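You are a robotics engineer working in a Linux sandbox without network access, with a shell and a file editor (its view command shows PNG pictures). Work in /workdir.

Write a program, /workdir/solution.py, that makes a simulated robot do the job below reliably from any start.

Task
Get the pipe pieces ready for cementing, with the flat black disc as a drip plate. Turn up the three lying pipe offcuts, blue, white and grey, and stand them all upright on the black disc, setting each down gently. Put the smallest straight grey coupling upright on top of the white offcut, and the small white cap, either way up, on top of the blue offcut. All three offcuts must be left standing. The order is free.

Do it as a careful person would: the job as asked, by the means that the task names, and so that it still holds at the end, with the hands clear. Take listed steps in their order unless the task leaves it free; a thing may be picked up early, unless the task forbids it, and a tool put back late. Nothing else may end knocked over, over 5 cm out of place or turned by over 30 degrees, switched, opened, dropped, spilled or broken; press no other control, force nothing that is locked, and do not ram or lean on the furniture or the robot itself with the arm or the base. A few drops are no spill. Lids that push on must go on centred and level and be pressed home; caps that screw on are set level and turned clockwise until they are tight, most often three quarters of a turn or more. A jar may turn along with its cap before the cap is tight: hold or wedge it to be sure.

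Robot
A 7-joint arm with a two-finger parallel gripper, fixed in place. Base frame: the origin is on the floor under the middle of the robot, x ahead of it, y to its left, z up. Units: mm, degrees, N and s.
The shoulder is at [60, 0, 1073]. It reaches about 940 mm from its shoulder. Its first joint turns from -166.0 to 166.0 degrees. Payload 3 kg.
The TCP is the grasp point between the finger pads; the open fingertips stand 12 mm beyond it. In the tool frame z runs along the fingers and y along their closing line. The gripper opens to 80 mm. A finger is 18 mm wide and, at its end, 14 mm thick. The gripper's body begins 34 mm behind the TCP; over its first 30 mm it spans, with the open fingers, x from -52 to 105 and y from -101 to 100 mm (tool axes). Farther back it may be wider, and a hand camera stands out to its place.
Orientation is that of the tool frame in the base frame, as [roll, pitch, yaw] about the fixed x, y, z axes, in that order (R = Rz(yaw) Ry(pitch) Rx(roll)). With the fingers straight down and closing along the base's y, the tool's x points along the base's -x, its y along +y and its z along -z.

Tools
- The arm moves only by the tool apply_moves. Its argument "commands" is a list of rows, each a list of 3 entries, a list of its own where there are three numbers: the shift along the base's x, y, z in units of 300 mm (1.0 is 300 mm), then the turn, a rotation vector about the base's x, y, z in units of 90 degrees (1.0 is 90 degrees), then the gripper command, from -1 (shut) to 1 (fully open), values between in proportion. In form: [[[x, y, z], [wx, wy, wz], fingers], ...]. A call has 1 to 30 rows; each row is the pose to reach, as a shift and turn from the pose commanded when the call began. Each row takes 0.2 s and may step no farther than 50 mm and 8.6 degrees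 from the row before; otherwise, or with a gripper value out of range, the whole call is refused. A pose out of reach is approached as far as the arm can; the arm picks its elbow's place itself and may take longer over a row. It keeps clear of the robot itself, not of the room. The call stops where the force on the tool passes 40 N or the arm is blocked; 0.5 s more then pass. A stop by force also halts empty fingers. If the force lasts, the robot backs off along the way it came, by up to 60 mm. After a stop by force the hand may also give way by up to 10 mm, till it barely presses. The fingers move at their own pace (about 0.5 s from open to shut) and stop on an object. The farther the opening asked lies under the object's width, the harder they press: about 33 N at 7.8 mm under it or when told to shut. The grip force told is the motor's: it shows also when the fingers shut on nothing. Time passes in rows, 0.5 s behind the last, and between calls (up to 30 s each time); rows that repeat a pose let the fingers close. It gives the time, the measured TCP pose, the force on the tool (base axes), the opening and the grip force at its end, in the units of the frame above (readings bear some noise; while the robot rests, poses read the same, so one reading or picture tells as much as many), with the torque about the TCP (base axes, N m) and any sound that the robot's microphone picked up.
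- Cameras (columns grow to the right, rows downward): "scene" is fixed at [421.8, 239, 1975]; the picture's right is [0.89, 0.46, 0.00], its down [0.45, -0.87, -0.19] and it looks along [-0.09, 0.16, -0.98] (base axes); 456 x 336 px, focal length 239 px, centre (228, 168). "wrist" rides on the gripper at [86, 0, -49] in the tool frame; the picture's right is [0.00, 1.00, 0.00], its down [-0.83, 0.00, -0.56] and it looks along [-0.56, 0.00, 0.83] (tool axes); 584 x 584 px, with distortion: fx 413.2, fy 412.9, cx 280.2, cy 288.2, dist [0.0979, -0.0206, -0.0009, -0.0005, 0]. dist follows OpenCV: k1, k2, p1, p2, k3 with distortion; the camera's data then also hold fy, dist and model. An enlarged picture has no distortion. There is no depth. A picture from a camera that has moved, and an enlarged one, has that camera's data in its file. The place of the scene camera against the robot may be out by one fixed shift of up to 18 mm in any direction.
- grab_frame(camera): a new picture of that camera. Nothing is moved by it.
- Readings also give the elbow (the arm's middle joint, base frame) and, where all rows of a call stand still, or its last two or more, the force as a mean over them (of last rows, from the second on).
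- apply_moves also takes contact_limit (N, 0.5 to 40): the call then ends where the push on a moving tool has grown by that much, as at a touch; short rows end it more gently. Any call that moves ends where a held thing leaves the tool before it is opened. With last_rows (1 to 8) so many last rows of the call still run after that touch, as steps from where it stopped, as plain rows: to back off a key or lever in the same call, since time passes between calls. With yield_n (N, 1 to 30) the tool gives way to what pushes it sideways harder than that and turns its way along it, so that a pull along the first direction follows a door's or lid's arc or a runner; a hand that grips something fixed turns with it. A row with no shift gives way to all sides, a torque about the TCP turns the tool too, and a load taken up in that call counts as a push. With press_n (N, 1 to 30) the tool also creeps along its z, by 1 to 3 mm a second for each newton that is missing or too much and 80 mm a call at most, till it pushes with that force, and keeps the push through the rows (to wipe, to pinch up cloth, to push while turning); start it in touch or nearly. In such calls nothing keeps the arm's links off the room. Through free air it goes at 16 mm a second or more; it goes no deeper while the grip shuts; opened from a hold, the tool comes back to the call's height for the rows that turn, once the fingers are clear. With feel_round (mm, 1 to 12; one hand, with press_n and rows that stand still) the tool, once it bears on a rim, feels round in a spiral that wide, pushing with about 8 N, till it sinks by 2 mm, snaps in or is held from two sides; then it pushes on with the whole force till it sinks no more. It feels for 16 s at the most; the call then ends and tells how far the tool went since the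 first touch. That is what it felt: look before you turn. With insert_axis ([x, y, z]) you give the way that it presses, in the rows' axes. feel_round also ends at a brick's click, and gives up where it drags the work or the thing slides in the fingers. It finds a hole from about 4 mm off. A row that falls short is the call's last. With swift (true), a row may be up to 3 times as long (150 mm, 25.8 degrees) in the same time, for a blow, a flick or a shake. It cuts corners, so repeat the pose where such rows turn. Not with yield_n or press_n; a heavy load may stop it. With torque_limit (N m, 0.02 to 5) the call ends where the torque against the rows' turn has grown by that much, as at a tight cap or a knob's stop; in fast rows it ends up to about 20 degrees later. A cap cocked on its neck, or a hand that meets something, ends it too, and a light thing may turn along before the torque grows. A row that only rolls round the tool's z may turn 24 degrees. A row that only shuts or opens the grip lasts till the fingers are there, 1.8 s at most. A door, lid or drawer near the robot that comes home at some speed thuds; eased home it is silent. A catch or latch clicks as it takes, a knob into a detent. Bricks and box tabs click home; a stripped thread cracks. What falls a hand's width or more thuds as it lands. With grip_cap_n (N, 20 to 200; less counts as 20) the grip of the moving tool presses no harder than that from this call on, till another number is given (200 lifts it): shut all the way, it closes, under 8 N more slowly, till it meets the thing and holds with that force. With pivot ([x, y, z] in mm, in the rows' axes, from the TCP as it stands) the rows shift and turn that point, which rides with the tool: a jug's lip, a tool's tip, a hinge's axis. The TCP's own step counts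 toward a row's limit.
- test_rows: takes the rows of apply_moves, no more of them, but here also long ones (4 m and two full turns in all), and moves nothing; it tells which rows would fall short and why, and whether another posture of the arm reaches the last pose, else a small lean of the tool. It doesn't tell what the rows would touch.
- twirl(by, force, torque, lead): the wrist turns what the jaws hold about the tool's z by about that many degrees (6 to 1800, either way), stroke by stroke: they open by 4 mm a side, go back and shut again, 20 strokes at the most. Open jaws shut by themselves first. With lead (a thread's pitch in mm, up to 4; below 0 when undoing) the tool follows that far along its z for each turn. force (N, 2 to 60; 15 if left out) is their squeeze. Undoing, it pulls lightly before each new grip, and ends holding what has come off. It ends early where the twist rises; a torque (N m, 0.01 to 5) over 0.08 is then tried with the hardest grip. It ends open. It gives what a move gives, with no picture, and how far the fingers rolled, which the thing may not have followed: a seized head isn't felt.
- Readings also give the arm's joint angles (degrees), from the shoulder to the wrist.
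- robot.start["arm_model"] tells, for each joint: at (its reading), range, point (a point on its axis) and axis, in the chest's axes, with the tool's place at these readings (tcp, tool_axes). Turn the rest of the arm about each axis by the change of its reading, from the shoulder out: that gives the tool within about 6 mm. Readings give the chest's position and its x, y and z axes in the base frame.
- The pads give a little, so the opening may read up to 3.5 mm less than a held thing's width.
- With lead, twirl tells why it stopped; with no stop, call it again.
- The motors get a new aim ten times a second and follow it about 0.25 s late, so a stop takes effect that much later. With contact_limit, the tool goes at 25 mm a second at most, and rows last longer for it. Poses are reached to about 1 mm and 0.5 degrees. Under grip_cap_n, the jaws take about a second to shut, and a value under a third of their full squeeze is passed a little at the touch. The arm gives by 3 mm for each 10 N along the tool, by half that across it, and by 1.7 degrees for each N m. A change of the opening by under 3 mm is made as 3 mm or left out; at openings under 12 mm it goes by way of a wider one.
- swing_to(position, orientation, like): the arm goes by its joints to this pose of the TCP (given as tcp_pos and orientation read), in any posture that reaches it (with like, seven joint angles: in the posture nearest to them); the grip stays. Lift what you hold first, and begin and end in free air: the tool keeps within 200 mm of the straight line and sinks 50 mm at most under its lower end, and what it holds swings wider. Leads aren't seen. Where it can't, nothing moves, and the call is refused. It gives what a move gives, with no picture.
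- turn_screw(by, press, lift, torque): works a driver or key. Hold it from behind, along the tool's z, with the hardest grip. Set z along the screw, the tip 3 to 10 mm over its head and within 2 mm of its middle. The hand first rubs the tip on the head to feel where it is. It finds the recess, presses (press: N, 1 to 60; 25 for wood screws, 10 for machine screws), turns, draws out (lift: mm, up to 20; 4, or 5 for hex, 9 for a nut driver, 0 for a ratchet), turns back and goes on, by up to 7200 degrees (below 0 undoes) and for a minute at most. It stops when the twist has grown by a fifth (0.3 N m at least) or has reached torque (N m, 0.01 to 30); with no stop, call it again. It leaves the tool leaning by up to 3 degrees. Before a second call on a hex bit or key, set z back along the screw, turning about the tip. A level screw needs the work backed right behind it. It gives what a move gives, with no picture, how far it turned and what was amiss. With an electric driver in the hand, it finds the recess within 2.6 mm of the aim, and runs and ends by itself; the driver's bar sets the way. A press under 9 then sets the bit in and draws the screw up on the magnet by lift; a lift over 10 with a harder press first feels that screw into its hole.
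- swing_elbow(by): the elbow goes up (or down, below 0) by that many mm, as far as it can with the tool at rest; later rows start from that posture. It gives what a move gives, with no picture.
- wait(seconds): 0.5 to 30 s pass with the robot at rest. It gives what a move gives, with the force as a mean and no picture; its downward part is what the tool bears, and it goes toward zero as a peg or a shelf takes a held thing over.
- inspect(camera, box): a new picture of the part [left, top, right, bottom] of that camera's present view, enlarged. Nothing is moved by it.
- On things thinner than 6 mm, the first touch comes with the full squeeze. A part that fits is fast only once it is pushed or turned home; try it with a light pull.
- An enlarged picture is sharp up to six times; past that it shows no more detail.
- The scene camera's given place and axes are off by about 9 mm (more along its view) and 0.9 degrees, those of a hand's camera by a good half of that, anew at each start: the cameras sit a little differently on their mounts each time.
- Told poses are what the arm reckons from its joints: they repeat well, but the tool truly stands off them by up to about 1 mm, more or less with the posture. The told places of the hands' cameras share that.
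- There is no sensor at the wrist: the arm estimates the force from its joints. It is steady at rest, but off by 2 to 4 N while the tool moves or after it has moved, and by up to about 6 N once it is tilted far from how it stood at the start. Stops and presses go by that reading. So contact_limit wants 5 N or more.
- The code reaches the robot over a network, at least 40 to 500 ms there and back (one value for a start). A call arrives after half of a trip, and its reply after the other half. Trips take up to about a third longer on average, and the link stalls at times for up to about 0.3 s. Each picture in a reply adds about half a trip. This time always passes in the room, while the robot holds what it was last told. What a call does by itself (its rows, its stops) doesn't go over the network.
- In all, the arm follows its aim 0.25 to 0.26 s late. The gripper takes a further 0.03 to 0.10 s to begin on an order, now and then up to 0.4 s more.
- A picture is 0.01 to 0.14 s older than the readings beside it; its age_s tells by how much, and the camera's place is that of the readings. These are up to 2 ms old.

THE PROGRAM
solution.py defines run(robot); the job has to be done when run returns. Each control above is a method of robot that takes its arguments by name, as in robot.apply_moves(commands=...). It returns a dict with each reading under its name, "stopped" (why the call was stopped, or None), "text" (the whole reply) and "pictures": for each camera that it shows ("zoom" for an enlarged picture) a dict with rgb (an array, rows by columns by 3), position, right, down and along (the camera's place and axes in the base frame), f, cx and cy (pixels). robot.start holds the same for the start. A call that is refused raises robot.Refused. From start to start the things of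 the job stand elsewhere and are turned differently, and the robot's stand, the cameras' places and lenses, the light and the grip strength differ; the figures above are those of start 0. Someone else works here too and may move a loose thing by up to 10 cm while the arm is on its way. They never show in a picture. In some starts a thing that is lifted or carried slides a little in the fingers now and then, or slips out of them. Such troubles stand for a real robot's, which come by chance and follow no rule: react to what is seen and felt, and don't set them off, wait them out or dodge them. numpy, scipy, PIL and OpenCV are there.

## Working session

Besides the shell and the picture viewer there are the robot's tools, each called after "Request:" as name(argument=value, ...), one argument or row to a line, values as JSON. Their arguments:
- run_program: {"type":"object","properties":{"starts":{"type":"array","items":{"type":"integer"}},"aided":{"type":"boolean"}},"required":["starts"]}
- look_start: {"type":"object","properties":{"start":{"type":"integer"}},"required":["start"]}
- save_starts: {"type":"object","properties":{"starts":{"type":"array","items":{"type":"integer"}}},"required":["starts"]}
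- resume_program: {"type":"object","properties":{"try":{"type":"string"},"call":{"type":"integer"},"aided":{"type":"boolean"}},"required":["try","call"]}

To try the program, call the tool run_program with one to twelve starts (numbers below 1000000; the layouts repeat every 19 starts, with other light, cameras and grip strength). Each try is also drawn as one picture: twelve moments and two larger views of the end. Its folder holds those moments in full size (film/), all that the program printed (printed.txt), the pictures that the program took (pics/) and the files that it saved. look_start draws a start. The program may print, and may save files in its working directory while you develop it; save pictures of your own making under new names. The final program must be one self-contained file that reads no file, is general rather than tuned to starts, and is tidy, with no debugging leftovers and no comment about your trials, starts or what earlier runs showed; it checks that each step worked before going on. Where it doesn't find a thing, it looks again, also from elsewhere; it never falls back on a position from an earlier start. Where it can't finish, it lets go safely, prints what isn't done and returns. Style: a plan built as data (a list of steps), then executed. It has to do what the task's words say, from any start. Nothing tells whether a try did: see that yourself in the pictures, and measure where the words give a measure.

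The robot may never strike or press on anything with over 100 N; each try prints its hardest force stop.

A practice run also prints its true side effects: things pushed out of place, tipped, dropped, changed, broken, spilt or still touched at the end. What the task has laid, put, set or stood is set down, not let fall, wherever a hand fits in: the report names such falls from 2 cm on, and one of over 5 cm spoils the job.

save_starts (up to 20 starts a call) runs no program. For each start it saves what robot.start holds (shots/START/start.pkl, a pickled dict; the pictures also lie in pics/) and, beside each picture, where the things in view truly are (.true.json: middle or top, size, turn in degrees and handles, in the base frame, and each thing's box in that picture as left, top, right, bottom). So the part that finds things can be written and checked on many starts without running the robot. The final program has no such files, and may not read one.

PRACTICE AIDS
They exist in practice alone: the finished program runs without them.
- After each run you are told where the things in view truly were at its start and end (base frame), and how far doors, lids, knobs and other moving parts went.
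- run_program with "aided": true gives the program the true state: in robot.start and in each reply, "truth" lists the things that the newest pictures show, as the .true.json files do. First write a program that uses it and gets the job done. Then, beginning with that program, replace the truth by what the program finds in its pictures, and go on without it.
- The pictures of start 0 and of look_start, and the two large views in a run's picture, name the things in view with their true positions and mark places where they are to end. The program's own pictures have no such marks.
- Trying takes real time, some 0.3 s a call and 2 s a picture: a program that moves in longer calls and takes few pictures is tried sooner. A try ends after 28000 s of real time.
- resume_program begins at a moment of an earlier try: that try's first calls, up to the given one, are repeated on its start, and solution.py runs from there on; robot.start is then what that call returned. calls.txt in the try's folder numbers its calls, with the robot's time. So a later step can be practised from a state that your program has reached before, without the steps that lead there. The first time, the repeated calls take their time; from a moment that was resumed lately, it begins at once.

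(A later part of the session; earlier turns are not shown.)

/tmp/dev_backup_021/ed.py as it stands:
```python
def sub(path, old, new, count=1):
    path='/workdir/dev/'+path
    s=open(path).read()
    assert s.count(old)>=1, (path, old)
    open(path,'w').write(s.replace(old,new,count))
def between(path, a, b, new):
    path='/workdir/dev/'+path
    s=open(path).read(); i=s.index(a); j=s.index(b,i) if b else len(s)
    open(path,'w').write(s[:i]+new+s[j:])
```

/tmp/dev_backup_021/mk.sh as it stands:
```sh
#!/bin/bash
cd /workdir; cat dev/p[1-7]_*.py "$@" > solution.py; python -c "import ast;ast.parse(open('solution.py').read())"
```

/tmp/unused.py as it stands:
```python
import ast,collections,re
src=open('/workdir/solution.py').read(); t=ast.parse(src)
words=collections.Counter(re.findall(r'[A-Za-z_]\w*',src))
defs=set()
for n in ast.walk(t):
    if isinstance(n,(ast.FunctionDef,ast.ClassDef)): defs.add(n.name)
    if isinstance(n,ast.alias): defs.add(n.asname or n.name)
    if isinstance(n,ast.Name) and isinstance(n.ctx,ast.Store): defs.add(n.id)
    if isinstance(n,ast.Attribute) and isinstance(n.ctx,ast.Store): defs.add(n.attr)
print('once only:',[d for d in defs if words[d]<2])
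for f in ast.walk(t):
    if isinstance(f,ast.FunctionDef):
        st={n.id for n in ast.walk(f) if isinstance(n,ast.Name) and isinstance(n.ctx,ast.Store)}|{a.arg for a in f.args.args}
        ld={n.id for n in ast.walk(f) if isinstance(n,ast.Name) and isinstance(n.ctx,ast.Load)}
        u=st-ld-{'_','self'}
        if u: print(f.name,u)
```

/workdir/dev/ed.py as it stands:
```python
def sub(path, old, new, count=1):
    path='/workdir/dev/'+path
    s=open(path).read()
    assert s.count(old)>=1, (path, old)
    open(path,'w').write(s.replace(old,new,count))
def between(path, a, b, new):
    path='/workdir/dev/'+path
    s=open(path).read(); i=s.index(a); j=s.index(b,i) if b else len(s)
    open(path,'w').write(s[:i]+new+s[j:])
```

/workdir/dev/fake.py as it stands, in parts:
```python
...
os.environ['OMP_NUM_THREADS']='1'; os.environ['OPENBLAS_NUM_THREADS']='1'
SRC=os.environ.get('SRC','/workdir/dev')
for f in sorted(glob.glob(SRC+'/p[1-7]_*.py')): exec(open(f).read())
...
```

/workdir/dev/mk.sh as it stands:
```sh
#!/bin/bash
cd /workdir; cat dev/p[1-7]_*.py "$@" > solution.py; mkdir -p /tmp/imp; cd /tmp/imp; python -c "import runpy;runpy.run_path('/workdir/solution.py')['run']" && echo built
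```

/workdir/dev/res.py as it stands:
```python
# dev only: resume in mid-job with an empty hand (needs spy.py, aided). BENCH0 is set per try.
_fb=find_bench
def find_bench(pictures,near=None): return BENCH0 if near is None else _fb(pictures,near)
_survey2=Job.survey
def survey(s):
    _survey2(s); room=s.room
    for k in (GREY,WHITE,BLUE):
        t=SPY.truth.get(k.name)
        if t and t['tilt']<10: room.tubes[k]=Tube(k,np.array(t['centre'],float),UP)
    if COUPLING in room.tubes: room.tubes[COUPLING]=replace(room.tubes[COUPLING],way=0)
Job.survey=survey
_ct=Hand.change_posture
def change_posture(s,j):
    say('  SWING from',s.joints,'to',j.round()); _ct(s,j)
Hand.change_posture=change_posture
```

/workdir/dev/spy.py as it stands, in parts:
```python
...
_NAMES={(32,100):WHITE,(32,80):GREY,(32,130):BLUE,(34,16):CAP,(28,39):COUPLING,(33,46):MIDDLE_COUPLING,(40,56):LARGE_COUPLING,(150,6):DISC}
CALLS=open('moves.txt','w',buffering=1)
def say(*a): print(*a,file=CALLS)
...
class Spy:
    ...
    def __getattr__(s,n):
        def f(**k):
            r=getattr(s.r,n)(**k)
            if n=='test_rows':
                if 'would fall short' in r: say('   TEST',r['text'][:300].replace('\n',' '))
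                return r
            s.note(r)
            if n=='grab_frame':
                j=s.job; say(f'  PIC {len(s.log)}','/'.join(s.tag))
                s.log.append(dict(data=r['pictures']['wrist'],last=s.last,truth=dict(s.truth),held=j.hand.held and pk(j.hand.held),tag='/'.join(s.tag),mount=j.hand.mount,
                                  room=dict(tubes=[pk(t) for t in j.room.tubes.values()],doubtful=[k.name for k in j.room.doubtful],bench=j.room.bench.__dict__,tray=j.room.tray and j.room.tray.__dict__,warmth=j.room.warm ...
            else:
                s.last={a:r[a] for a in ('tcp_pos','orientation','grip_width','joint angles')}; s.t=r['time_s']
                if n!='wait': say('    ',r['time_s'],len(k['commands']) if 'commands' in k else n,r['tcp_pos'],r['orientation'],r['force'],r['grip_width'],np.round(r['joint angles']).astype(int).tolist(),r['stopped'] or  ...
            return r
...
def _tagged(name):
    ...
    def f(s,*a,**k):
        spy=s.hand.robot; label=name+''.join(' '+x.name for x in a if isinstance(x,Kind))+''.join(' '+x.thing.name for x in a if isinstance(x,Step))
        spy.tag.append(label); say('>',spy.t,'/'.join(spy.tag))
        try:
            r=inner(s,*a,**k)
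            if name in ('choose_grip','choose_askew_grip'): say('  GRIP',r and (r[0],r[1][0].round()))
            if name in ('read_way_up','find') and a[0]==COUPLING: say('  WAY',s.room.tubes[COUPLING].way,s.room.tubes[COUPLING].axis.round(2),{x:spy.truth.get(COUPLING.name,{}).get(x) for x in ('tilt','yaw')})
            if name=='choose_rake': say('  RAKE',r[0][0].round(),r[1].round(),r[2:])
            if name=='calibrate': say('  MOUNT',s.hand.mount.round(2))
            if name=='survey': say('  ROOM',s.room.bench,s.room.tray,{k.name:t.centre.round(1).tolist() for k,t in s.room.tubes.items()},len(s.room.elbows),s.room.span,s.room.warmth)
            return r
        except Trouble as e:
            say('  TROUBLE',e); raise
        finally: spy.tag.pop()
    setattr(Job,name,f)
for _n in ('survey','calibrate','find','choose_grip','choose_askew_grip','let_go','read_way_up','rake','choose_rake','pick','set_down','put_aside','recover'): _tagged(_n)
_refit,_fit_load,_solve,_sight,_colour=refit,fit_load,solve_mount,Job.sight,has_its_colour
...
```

```bash
cd /workdir; python - <<'EOF'
import sys; sys.path.insert(0,'/workdir/dev')
from ed import *
sub('spy.py','''            r=getattr(s.r,n)(**k)
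''','''            if s.t>LIMIT: raise RuntimeError('practice time limit')
            r=getattr(s.r,n)(**k)
''')
sub('spy.py','''CALLS=open(''','''LIMIT=1800
CALLS=open(''')
sub('spy.py',"'choose_askew_grip','let_go'","'choose_blocker','let_go'")
sub('spy.py',"            if name=='choose_rake'","            if name=='choose_blocker': say('  BLOCKER',r and r.name)\n            if name=='choose_rake'")
EOF
(timeout 560 python dev/fake.py 0 28 > /tmp/f0 2>&1 & timeout 560 python dev/fake.py 28 28 > /tmp/f1 2>&1; wait); cat /tmp/f0 /tmp/f1 | grep -c OK; cat /tmp/f0 /tmp/f1 | grep -v "OK .*\[\] \[.*\] {}$" | cut -c1-330
```

```text
56
22 OK   calls 180 tests 33 swings 0 minj6 23 cpu 12 ['hand'] ['moved white cap', 'slip white cap'] {}
<string>:46: UserWarning: Gimbal lock detected. Setting third angle to zero since it is not possible to uniquely determine all angles.
```

```bash
cd /workdir; sed -i "s/if t and t\['tilt'\]<10/if t and min(t['tilt'],180-t['tilt'])<10/" dev/res.py; rm -f runs/037_start434/pics/*; echo "BENCH0=Bench(44.9,330.); LIMIT=1750" > /tmp/b0.py; dev/mk.sh dev/spy.py dev/res.py /tmp/b0.py; df -h /workdir | tail -1
```

```text
built
/dev/vda        252G  8.6G   73G  11% /
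```

Request:
resume_program(
  try="036_start434",
  call=539,
  aided=true,
)

```text
start 434: the program ran to its end; ended at 1750 s after 439 calls; force stops 1, the hardest at 40 N; side effects: coupling tipped; picture: runs/038_start434/film.png
truly, at the start (base frame, mm): pipe offcut middle [438.0, 212.0, 875.0], turned -45.0 degrees; reactor disc middle [719.0, 296.0, 863.0], turned -94.0 degrees; pipe coupling middle [163.0, 588.0, 884.0], turned -136.0 degrees; pipe offcut middle [566.0, 99.0, 875.0], turned -45.0 degrees; pipe offcut middle [668.0, -39.0, 875.0], turned -45.0 degrees; end cap middle [544.0, -30.0, 868.0], turned 58.0 degrees; small parts bin middle [689.0, 477.0, 1230.0], turned -135.0 degrees; small parts bin middle [534.0, 633.0, 1200.0], turned -135.0 degrees; thread tape middle [534.0, 633.0, 1182.0], turned 169.0 degrees; pipe elbow middle [382.0, 517.0, 883.0], turned -122.0 degrees; small parts bin middle [767.0, 400.0, 1230.0], turned -135.0 degrees; parts tray middle [283.0, 523.0, 915.0], turned -132.0 degrees; small parts bin middle [456.0, 711.0, 1200.0], turned -135.0 degrees; flare nut middle [456.0, 711.0, 1184.0], turned -155.0 degrees; pipe coupling middle [220.0, 545.0, 892.0], turned -131.0 degrees; pipe elbow middle [318.0, 584.0, 880.0], turned -138.0 degrees
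truly, at the end (base frame, mm): pipe offcut middle [684.0, 323.0, 917.0], turned 136.0 degrees; reactor disc middle [719.0, 296.0, 863.0], turned -94.0 degrees; pipe coupling middle [517.0, 165.0, 875.0], turned -91.0 degrees; pipe offcut middle [746.0, 308.0, 907.0], turned 24.0 degrees; pipe offcut middle [714.0, 254.0, 932.0], turned -43.0 degrees; pipe elbow middle [382.0, 517.0, 883.0], turned -122.0 degrees; small parts bin middle [767.0, 400.0, 1230.0], turned -135.0 degrees; parts tray middle [283.0, 523.0, 915.0], turned -132.0 degrees
Trying again: found no clear way.
Trying again: the arm was stopped (stopped in row 4: the force on the tool passed its limit at 40 N (the readings are from after the stop); the commanded pose is now the measured one).
Trying again: the white offcut is no longer in the fingers.
Trying again: the white offcut is no longer in the fingers.
Trying again: the blue offcut is no longer in the fingers.
Stopped early: RuntimeError('practice time limit').
Not done: the smallest coupling is not seen standing on the white offcut.
Not done: the white cap is not seen standing on the blue offcut.
robot time 1750.1 pictures 65
```

```bash
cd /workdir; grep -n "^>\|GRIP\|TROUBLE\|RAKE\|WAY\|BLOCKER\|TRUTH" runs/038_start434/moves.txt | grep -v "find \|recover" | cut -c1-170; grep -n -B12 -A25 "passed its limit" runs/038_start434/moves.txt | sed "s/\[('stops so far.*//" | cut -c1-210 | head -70
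```

```text
1:> 0 survey
2:  TROUBLE found no clear way
5:> 947.1 survey
33:> 1014.6 survey/calibrate
60:  WAY 0 [-0.96 -0.26  0.  ] {'tilt': 88, 'yaw': -70.0}
61:> 1087.5 read_way_up smallest coupling
62:  WAY 0 [-0.96 -0.26  0.  ] {'tilt': 88, 'yaw': -70.0}
63:> 1087.5 choose_grip smallest coupling smallest coupling
64:  GRIP None
65:> 1087.5 choose_blocker smallest coupling
66:> 1087.5 choose_blocker smallest coupling/choose_grip smallest coupling
67:  GRIP (Grip(lean=-60, depth=1.1142857142857143, opening=36.0, askew=False), array([727., 429., 877.,  15.,  30.,   0.]))
68:> 1087.5 choose_blocker smallest coupling/choose_grip smallest coupling
69:  GRIP None
70:> 1087.5 choose_blocker smallest coupling/choose_grip smallest coupling
71:  GRIP (Grip(lean=-60, depth=1.1142857142857143, opening=36.0, askew=False), array([727., 429., 877.,  15.,  30.,   0.]))
72:  BLOCKER white offcut
81:> 1102.7 choose_grip white offcut
82:  GRIP (Grip(lean=16, depth=20.0, opening=46.0, askew=False), array([684., 320., 947.,  80.,  16.,   0.]))
83:> 1102.7 pick white offcut
97:> 1129.1 put_aside
98:> 1129.1 put_aside/set_down
122:  WAY 0 [-0.96 -0.27  0.  ] {'tilt': 88, 'yaw': -70.0}
123:> 1171.4 choose_grip smallest coupling smallest coupling
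124:  GRIP (Grip(lean=-60, depth=1.1142857142857143, opening=36.0, askew=False), array([727., 429., 877.,  16.,  30.,   0.]))
125:> 1171.4 pick smallest coupling
139:  TROUBLE the arm was stopped (stopped in row 4: the force on the tool passed its limit at 40 N (the readings are from after the stop); the commanded pose is now the 
161:  WAY 0 [-1.  -0.1  0. ] {'tilt': 92, 'yaw': -90.0}
162:> 1236.9 read_way_up smallest coupling
167:  WAY 0 [-0.99 -0.11  0.  ] {'tilt': 92, 'yaw': -90.0}
168:> 1241.4 choose_grip smallest coupling smallest coupling
169:  GRIP (Grip(lean=62, depth=19.5, opening=50.0, askew=True), array([703., 424., 877., -94., -28.,   0.]))
170:> 1241.4 pick smallest coupling
185:> 1275.5 let_go
203:  WAY 0 [-1.    0.04  0.  ] {'tilt': 88, 'yaw': -91.0}
208:> 1316.5 choose_grip white offcut white offcut
209:  GRIP (Grip(lean=35, depth=20.0, opening=46.0, askew=False), array([663.,  87., 940., 166.,  35.,   0.]))
210:> 1316.5 pick white offcut
221:> 1341.4 set_down black disc
229:  TROUBLE the white offcut is no longer in the fingers
257:> 1396.0 choose_grip white offcut white offcut
258:  GRIP (Grip(lean=90, depth=20.0, opening=46.0, askew=False), array([598., 350., 875., -18.,   0.,   0.]))
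259:> 1396.0 pick white offcut
272:> 1418.9 set_down black disc
275:  TROUBLE found no place for the white offcut
276:> 1420.3 put_aside
277:> 1420.3 put_aside/set_down
300:> 1461.7 choose_grip white offcut white offcut
301:  GRIP (Grip(lean=52, depth=20.0, opening=46.0, askew=False), array([692.,  92., 877.,   8., -38.,   0.]))
302:> 1461.7 pick white offcut
315:> 1482.7 set_down black disc
320:  TROUBLE the white offcut is no longer in the fingers
323:  TRUTH moved white offcut [800.0, 223.0, 878.0] -> [805.0, 213.0, 875.0] 90
331:  WAY 0 [-0.99  0.13  0.  ] {'tilt': 88, 'yaw': -91.0}
349:> 1525.4 choose_grip white offcut white offcut
350:  GRIP None
351:> 1525.4 choose_blocker white offcut
352:> 1525.4 choose_blocker white offcut/choose_grip white offcut
353:  GRIP (Grip(lean=75, depth=14.0, opening=41.0, askew=False), array([774., 194., 876., 210., -15.,   0.]))
354:> 1525.4 choose_blocker white offcut/choose_grip white offcut
355:  GRIP (Grip(lean=75, depth=14.0, opening=41.0, askew=False), array([774., 194., 876., 210., -15.,   0.]))
356:  BLOCKER blue offcut
365:> 1537.7 choose_grip blue offcut
366:  GRIP (Grip(lean=8, depth=20.0, opening=46.0, askew=False), array([714., 254., 977.,  59.,   8.,   0.]))
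367:> 1537.7 pick blue offcut
381:> 1563.5 put_aside
382:> 1563.5 put_aside/set_down
387:  TROUBLE the blue offcut is no longer in the fingers
388:  TROUBLE the blue offcut is no longer in the fingers
391:  TRUTH moved blue offcut [589.0, 79.0, 881.0] -> [583.0, 82.0, 875.0] 90
404:> 1593.5 choose_grip white offcut white offcut
405:  GRIP (Grip(lean=-60, depth=2.0, opening=40.0, askew=False), array([763., 188., 877.,  30.,  30.,   0.]))
406:> 1593.5 pick white offcut
421:> 1621.5 set_down black disc
444:> 1661.4 choose_grip blue offcut blue offcut
445:  GRIP (Grip(lean=42, depth=20.0, opening=46.0, askew=False), array([624., 102., 877.,  27., -48.,   0.]))
446:> 1661.4 pick blue offcut
456:> 1680.0 set_down black disc
482:  WAY 0 [-1.    0.09  0.  ] {'tilt': 88, 'yaw': -91.0}
483:> 1726.6 read_way_up smallest coupling
126-     1173.8 2 [673.9, 431.0, 982.0] [-179.8, -47.6, 2.0] [-0.6, -0.5, -1.1] 35.9 [57, 32, -25, 101, -56, 17, -92]  
127-     1178.3 4 [623.6, 382.2, 982.1] [-179.7, -47.7, 2.0] [-2.4, -1.4, -1.1] 35.9 [64, 23, -33, 115, -71, 14, -80]  
128-     1179.8 3 [624.9, 380.9, 996.9] [-179.8, -47.6, 2.0] [-1.0, 0.9, -3.7] 35.9 [63, 21, -32, 116, -68, 15, -83]  
129-     1184.1 17 [446.2, 189.1, 1124.8] [179.9, -8.9, -81.0] [0.3, -0.4, -2.0] 35.9 [60, -23, -27, 132, -19, 75, -58]  
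130-     1185.6 3 [447.4, 188.8, 1109.8] [179.9, -9.0, -80.9] [-2.6, -1.6, -1.8] 35.9 [60, -23, -27, 133, -19, 72, -58]  
131-     1190.3 17 [695.4, 420.7, 934.0] [179.9, 30.0, -164.4] [-2.0, -1.4, -1.0] 35.9 [66, 43, -35, 97, 28, 20, 5]  
132-     1192.0 swing_elbow [696.1, 420.7, 933.9] [180.0, 30.1, -164.8] [0.0, -0.3, -1.3] 35.9 [53, 38, -21, 98, 4, 18, 21]  [('out of reach, approached as far as the arm can', 'row 1')]
133-  PIC 20 pick smallest coupling
134-  SIGHT smallest coupling loose YES s=0.51 e=0.48 sh=1.00 col=True shift=[3.2 1.4 0. ] err [ 3.9  0.6 -1.7] tilt 90/88
135-     1195.9 4 [708.6, 424.4, 917.1] [179.9, 29.9, -164.4] [-1.6, -3.0, -0.4] 35.9 [51, 42, -19, 94, 4, 18, 20]  
136-     1198.8 10 [730.0, 430.6, 877.1] [-179.8, 30.3, -164.4] [0.1, -2.6, -1.8] 35.9 [48, 49, -18, 87, 5, 17, 20]  
137-     1200.3 2 [729.8, 430.6, 876.9] [-179.8, 30.2, -164.3] [-1.2, -1.9, -1.2] 30.6 [48, 49, -18, 87, 5, 17, 20]  
138:     1202.4 4 [717.7, 426.8, 899.8] [-179.4, 30.1, -164.3] [-0.5, -3.6, 0.4] 20.9 [50, 45, -19, 91, 4, 18, 20] stopped in row 4: the force on the tool passed its limit at 40 N (the readings are from after t
139:  TROUBLE the arm was stopped (stopped in row 4: the force on the tool passed its limit at 40 N (the readings are from after the stop); the commanded pose is now the measured one)
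140-> 1202.4 recover
141-     1204.5 6 [674.8, 415.6, 914.8] [-179.6, 30.4, -164.3] [0.1, -2.6, -3.2] 0.0 [55, 37, -22, 103, 3, 14, 22]  
142-> 1204.5 find grey offcut
143-     1206.5 3 [674.5, 414.8, 929.9] [-179.6, 30.4, -164.3] [-0.6, -1.6, -1.6] 0.0 [55, 36, -23, 103, 2, 15, 22]  
144-     1209.2 9 [662.8, 271.0, 1101.9] [179.9, 14.0, -155.8] [-1.9, 0.0, -2.6] 0.0 [41, 12, -18, 104, 5, 51, -3]  
145-     1210.7 3 [663.1, 270.8, 1086.8] [180.0, 14.0, -155.8] [-1.8, -2.0, -0.5] 0.0 [41, 12, -18, 105, 5, 49, -3]  
146-     1212.4 2 [663.0, 270.9, 1087.0] [180.0, 14.0, -155.8] [-1.9, -2.0, -0.6] 80.0 [41, 12, -18, 105, 5, 49, -3]  
147-  PIC 21 find grey offcut
148-  SIGHT grey offcut strict YES s=0.62 e=0.56 sh=1.00 col=True shift=[-0.6 -0.3  0. ] err [-0.6 -0.3  0. ] tilt 0/178
149-  SIGHT black disc strict YES s=0.76 e=0.73 sh=0.81 col=True shift=[-0.1  1.9  0. ] err [0.3 0.1 0.5] tilt 0/0
150-> 1213.8 find smallest coupling
151-     1217.3 6 [630.8, 244.1, 1084.5] [-179.9, 1.9, -139.2] [-1.6, -1.7, -1.0] 80.0 [38, 12, -17, 103, 4, 65, -20]  
152-  PIC 22 find smallest coupling
153-     1222.5 6 [531.6, 145.5, 1083.8] [-179.9, 1.9, -139.3] [-1.3, -1.2, -1.1] 80.0 [36, -11, -18, 129, -3, 60, -21]  
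154-     1224.0 3 [532.7, 146.2, 1099.4] [-179.9, 1.9, -139.3] [-0.1, -1.7, -2.9] 80.0 [36, -12, -18, 127, -3, 62, -21]  
155-     1227.9 15 [544.4, 225.6, 1055.4] [-180.0, -15.9, -60.4] [-2.7, -1.9, 0.2] 80.0 [42, -1, -12, 123, -19, 60, -80]  
156-     1231.7 15 [555.9, 306.6, 1011.3] [179.8, -34.0, 18.6] [-3.3, -2.0, 1.1] 80.0 [40, 2, -11, 137, -37, 9, -135]  
157-     1233.1 3 [555.4, 306.1, 995.4] [179.8, -34.0, 18.5] [-1.6, -1.3, 0.4] 80.0 [40, 4, -12, 137, -42, 7, -130]  
158-     1235.5 7 [661.7, 411.6, 995.5] [-179.7, -34.1, 18.6] [-1.9, -3.2, 0.9] 80.0 [40, 25, -7, 108, -22, 16, -144]  
159-  PIC 23 find smallest coupling
160-  SIGHT smallest coupling strict YES s=0.63 e=0.62 sh=1.00 col=True shift=[ 0.3 -2.4  0. ] err [-0.  -0.6 -1.7] tilt 90/92
161-  WAY 0 [-1.  -0.1  0. ] {'tilt': 92, 'yaw': -90.0}
162-> 1236.9 read_way_up smallest coupling
163-     1240.0 5 [660.6, 420.8, 935.2] [-179.8, -34.0, 3.0] [-2.0, -1.8, 0.0] 80.0 [54, 33, -21, 104, -26, 18, -120]  
164-  PIC 24 read_way_up smallest coupling
```

```bash
cd /workdir; ls -la --time-style=full-iso runs/038_start434/{solution.py,moves.txt}; rm -f runs/037_start434/log.pkl.bak; dev/mk.sh; awk 'length>120' solution.py; python /tmp/unused.py 2>&1 | tail -5; python -m pyflakes solution.py 2>&1 | head; grep -n "start [0-9]\|run [0-9]\|TODO\|debug" solution.py | head; wc -l solution.py
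```

```text
-rw-r--r-- 1 agent agent 55376 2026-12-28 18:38:10.566020381 +0000 runs/038_start434/moves.txt
-rw-r--r-- 1 agent agent 97024 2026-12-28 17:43:23.264940278 +0000 runs/038_start434/solution.py
built
once only: []
python3.13: No module named pyflakes
1842 solution.py
```

Request:
run_program(
  starts=[500,501,502,503,504,505],
)

```text
start 500: the program ran to its end; ended at 493 s after 243 calls; force stops 0; side effects: none; picture: runs/039_start500/film.png
truly, at the start (base frame, mm): pipe offcut middle [474.0, 247.0, 875.0], turned -45.0 degrees; reactor disc middle [692.0, 298.0, 863.0], turned 99.0 degrees; pipe coupling middle [198.0, 623.0, 884.0], turned -136.0 degrees; pipe offcut middle [601.0, 134.0, 875.0], turned -45.0 degrees; pipe offcut middle [704.0, -4.0, 875.0], turned -45.0 degrees; end cap middle [521.0, 76.0, 868.0], turned 74.0 degrees
truly, at the end (base frame, mm): pipe offcut middle [654.0, 325.0, 917.0], turned -1.0 degrees; reactor disc middle [692.0, 298.0, 863.0], turned 99.0 degrees; pipe coupling middle [655.0, 325.0, 987.0], turned 137.0 degrees; pipe offcut middle [718.0, 312.0, 907.0], turned 25.0 degrees; pipe offcut middle [688.0, 254.0, 932.0], turned -128.0 degrees; end cap middle [688.0, 255.0, 1005.0], turned 11.0 degrees; small parts bin middle [803.0, 435.0, 1230.0], turned -135.0 degrees; cable gland middle [725.0, 513.0, 1219.0], turned 168.0 degrees; small parts bin middle [725.0, 513.0, 1230.0], turned -135.0 degrees; thread tape middle [569.0, 668.0, 1182.0], turned 169.0 degrees; small parts bin middle [569.0, 668.0, 1200.0], turned -135.0 degrees; pipe elbow middle [418.0, 553.0, 883.0], turned -122.0 degrees

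start 501: the program ran to its end; ended at 484 s after 259 calls; force stops 0; side effects: none; picture: runs/039_start501/film.png
truly, at the start (base frame, mm): pipe offcut middle [560.0, -110.0, 875.0], turned -90.0 degrees; reactor disc middle [914.0, -189.0, 863.0], turned -174.0 degrees; pipe coupling middle [631.0, 350.0, 884.0], turned 178.0 degrees; pipe offcut middle [570.0, -280.0, 875.0], turned -90.0 degrees; pipe offcut middle [545.0, -450.0, 875.0], turned -90.0 degrees; end cap middle [578.0, -355.0, 868.0], turned 81.0 degrees
truly, at the end (base frame, mm): pipe offcut middle [900.0, -146.0, 917.0], turned -55.0 degrees; reactor disc middle [914.0, -189.0, 863.0], turned -174.0 degrees; pipe coupling middle [900.0, -148.0, 987.0], turned 92.0 degrees; pipe offcut middle [939.0, -194.0, 907.0], turned -87.0 degrees; pipe offcut middle [885.0, -220.0, 932.0], turned -45.0 degrees; end cap middle [886.0, -219.0, 1005.0], turned -94.0 degrees; small parts bin middle [925.0, -210.0, 1230.0], turned 180.0 degrees; small parts bin middle [925.0, -100.0, 1230.0], turned 180.0 degrees; thread tape middle [925.0, -320.0, 1212.0], turned -64.0 degrees; small parts bin middle [925.0, -320.0, 1230.0], turned 180.0 degrees; pipe elbow middle [736.0, 145.0, 883.0], turned -167.0 degrees

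start 502: the program ran to its end; ended at 351 s after 227 calls; force stops 0; side effects: none; picture: runs/039_start502/film.png
truly, at the start (base frame, mm): pipe offcut middle [509.0, 283.0, 875.0], turned -45.0 degrees; reactor disc middle [824.0, 199.0, 863.0], turned 44.0 degrees; pipe coupling middle [233.0, 659.0, 884.0], turned -136.0 degrees; pipe offcut middle [636.0, 170.0, 875.0], turned -45.0 degrees; pipe offcut middle [739.0, 32.0, 875.0], turned -45.0 degrees; end cap middle [550.0, 125.0, 868.0], turned -113.0 degrees
truly, at the end (base frame, mm): pipe offcut middle [794.0, 230.0, 917.0], turned -29.0 degrees; reactor disc middle [824.0, 199.0, 863.0], turned 44.0 degrees; pipe coupling middle [795.0, 230.0, 987.0], turned 128.0 degrees; pipe offcut middle [848.0, 203.0, 907.0], turned 6.0 degrees; pipe offcut middle [811.0, 154.0, 932.0], turned -168.0 degrees; end cap middle [812.0, 156.0, 1005.0], turned 155.0 degrees; small parts bin middle [838.0, 470.0, 1230.0], turned -135.0 degrees

start 503: the program ran to its end; ended at 1032 s after 612 calls; force stops 0; side effects: none; picture: runs/039_start503/film.png
truly, at the start (base frame, mm): pipe offcut middle [438.0, 283.0, 875.0], turned -45.0 degrees; reactor disc middle [805.0, 151.0, 863.0], turned 18.0 degrees; pipe coupling middle [163.0, 659.0, 884.0], turned -136.0 degrees; pipe offcut middle [566.0, 170.0, 875.0], turned -45.0 degrees; pipe offcut middle [668.0, 32.0, 875.0], turned -45.0 degrees; end cap middle [575.0, 363.0, 868.0], turned -31.0 degrees
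truly, at the end (base frame, mm): pipe offcut middle [775.0, 186.0, 917.0], turned 128.0 degrees; reactor disc middle [805.0, 151.0, 863.0], turned 18.0 degrees; pipe coupling middle [776.0, 185.0, 987.0], turned 119.0 degrees; pipe offcut middle [834.0, 156.0, 907.0], turned -7.0 degrees; pipe offcut middle [791.0, 103.0, 932.0], turned 28.0 degrees; end cap middle [793.0, 101.0, 1005.0], turned -66.0 degrees; small parts bin middle [845.0, 392.0, 1230.0], turned -135.0 degrees; flare nut middle [767.0, 470.0, 1214.0], turned 101.0 degrees; small parts bin middle [767.0, 470.0, 1230.0], turned -135.0 degrees
Trying again: the white offcut is no longer in the fingers.
Trying again: the white cap is no longer in the fingers.
Trying again: the white cap was not found.
Trying again: the white cap was not found.
Trying again: the white cap is no longer in the fingers.

start 504: the program ran to its end; ended at 438 s after 252 calls; force stops 0; side effects: none; picture: runs/039_start504/film.png
truly, at the start (base frame, mm): pipe offcut middle [403.0, 248.0, 875.0], turned -45.0 degrees; reactor disc middle [861.0, 233.0, 863.0], turned -136.0 degrees; pipe coupling middle [127.0, 623.0, 884.0], turned -136.0 degrees; pipe offcut middle [530.0, 134.0, 875.0], turned -45.0 degrees; pipe offcut middle [633.0, -3.0, 875.0], turned -45.0 degrees; end cap middle [350.0, 281.0, 868.0], turned -161.0 degrees
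truly, at the end (base frame, mm): pipe offcut middle [827.0, 264.0, 917.0], turned -26.0 degrees; reactor disc middle [861.0, 233.0, 863.0], turned -136.0 degrees; pipe coupling middle [828.0, 261.0, 987.0], turned 100.0 degrees; pipe offcut middle [889.0, 241.0, 907.0], turned -14.0 degrees; pipe offcut middle [848.0, 189.0, 932.0], turned -2.0 degrees; end cap middle [849.0, 190.0, 1005.0], turned 124.0 degrees; thread tape middle [810.0, 357.0, 1212.0], turned -19.0 degrees; small parts bin middle [810.0, 357.0, 1230.0], turned -135.0 degrees; flare nut middle [732.0, 435.0, 1214.0], turned 101.0 degrees; small parts bin middle [732.0, 435.0, 1230.0], turned -135.0 degrees

start 505: the program ran to its end; ended at 352 s after 227 calls; force stops 0; side effects: none; picture: runs/039_start505/film.png
truly, at the start (base frame, mm): pipe offcut middle [368.0, 283.0, 875.0], turned -45.0 degrees; reactor disc middle [631.0, 275.0, 863.0], turned -13.0 degrees; pipe coupling middle [92.0, 659.0, 884.0], turned -136.0 degrees; pipe offcut middle [495.0, 170.0, 875.0], turned -45.0 degrees; pipe offcut middle [598.0, 32.0, 875.0], turned -45.0 degrees; end cap middle [544.0, 98.0, 868.0], turned -138.0 degrees
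truly, at the end (base frame, mm): pipe offcut middle [593.0, 302.0, 917.0], turned 0.0 degrees; reactor disc middle [631.0, 275.0, 863.0], turned -13.0 degrees; pipe coupling middle [593.0, 302.0, 987.0], turned 98.0 degrees; pipe offcut middle [657.0, 289.0, 907.0], turned 55.0 degrees; pipe offcut middle [626.0, 230.0, 932.0], turned 52.0 degrees; end cap middle [627.0, 232.0, 1005.0], turned 158.0 degrees; small parts bin middle [774.0, 392.0, 1230.0], turned -135.0 degrees; small parts bin middle [697.0, 470.0, 1230.0], turned -135.0 degrees; small parts bin middle [619.0, 548.0, 1230.0], turned -135.0 degrees
```

```bash
cd /workdir; wc -l solution.py; ls runs | tail -12
```

```text
1842 solution.py
036_start426
036_start430
036_start432
036_start434
037_start434
038_start434
039_start500
039_start501
039_start502
039_start503
039_start504
039_start505
```

```bash
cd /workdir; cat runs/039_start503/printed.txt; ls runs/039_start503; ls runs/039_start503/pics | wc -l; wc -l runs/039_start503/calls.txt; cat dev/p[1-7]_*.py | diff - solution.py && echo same
```

```text
Trying again: the white offcut is no longer in the fingers.
Trying again: the white cap is no longer in the fingers.
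Trying again: the white cap was not found.
Trying again: the white cap was not found.
Trying again: the white cap is no longer in the fingers.
calls.txt
film
film.png
pics
printed.txt
solution.py
222
612 runs/039_start503/calls.txt
same
```

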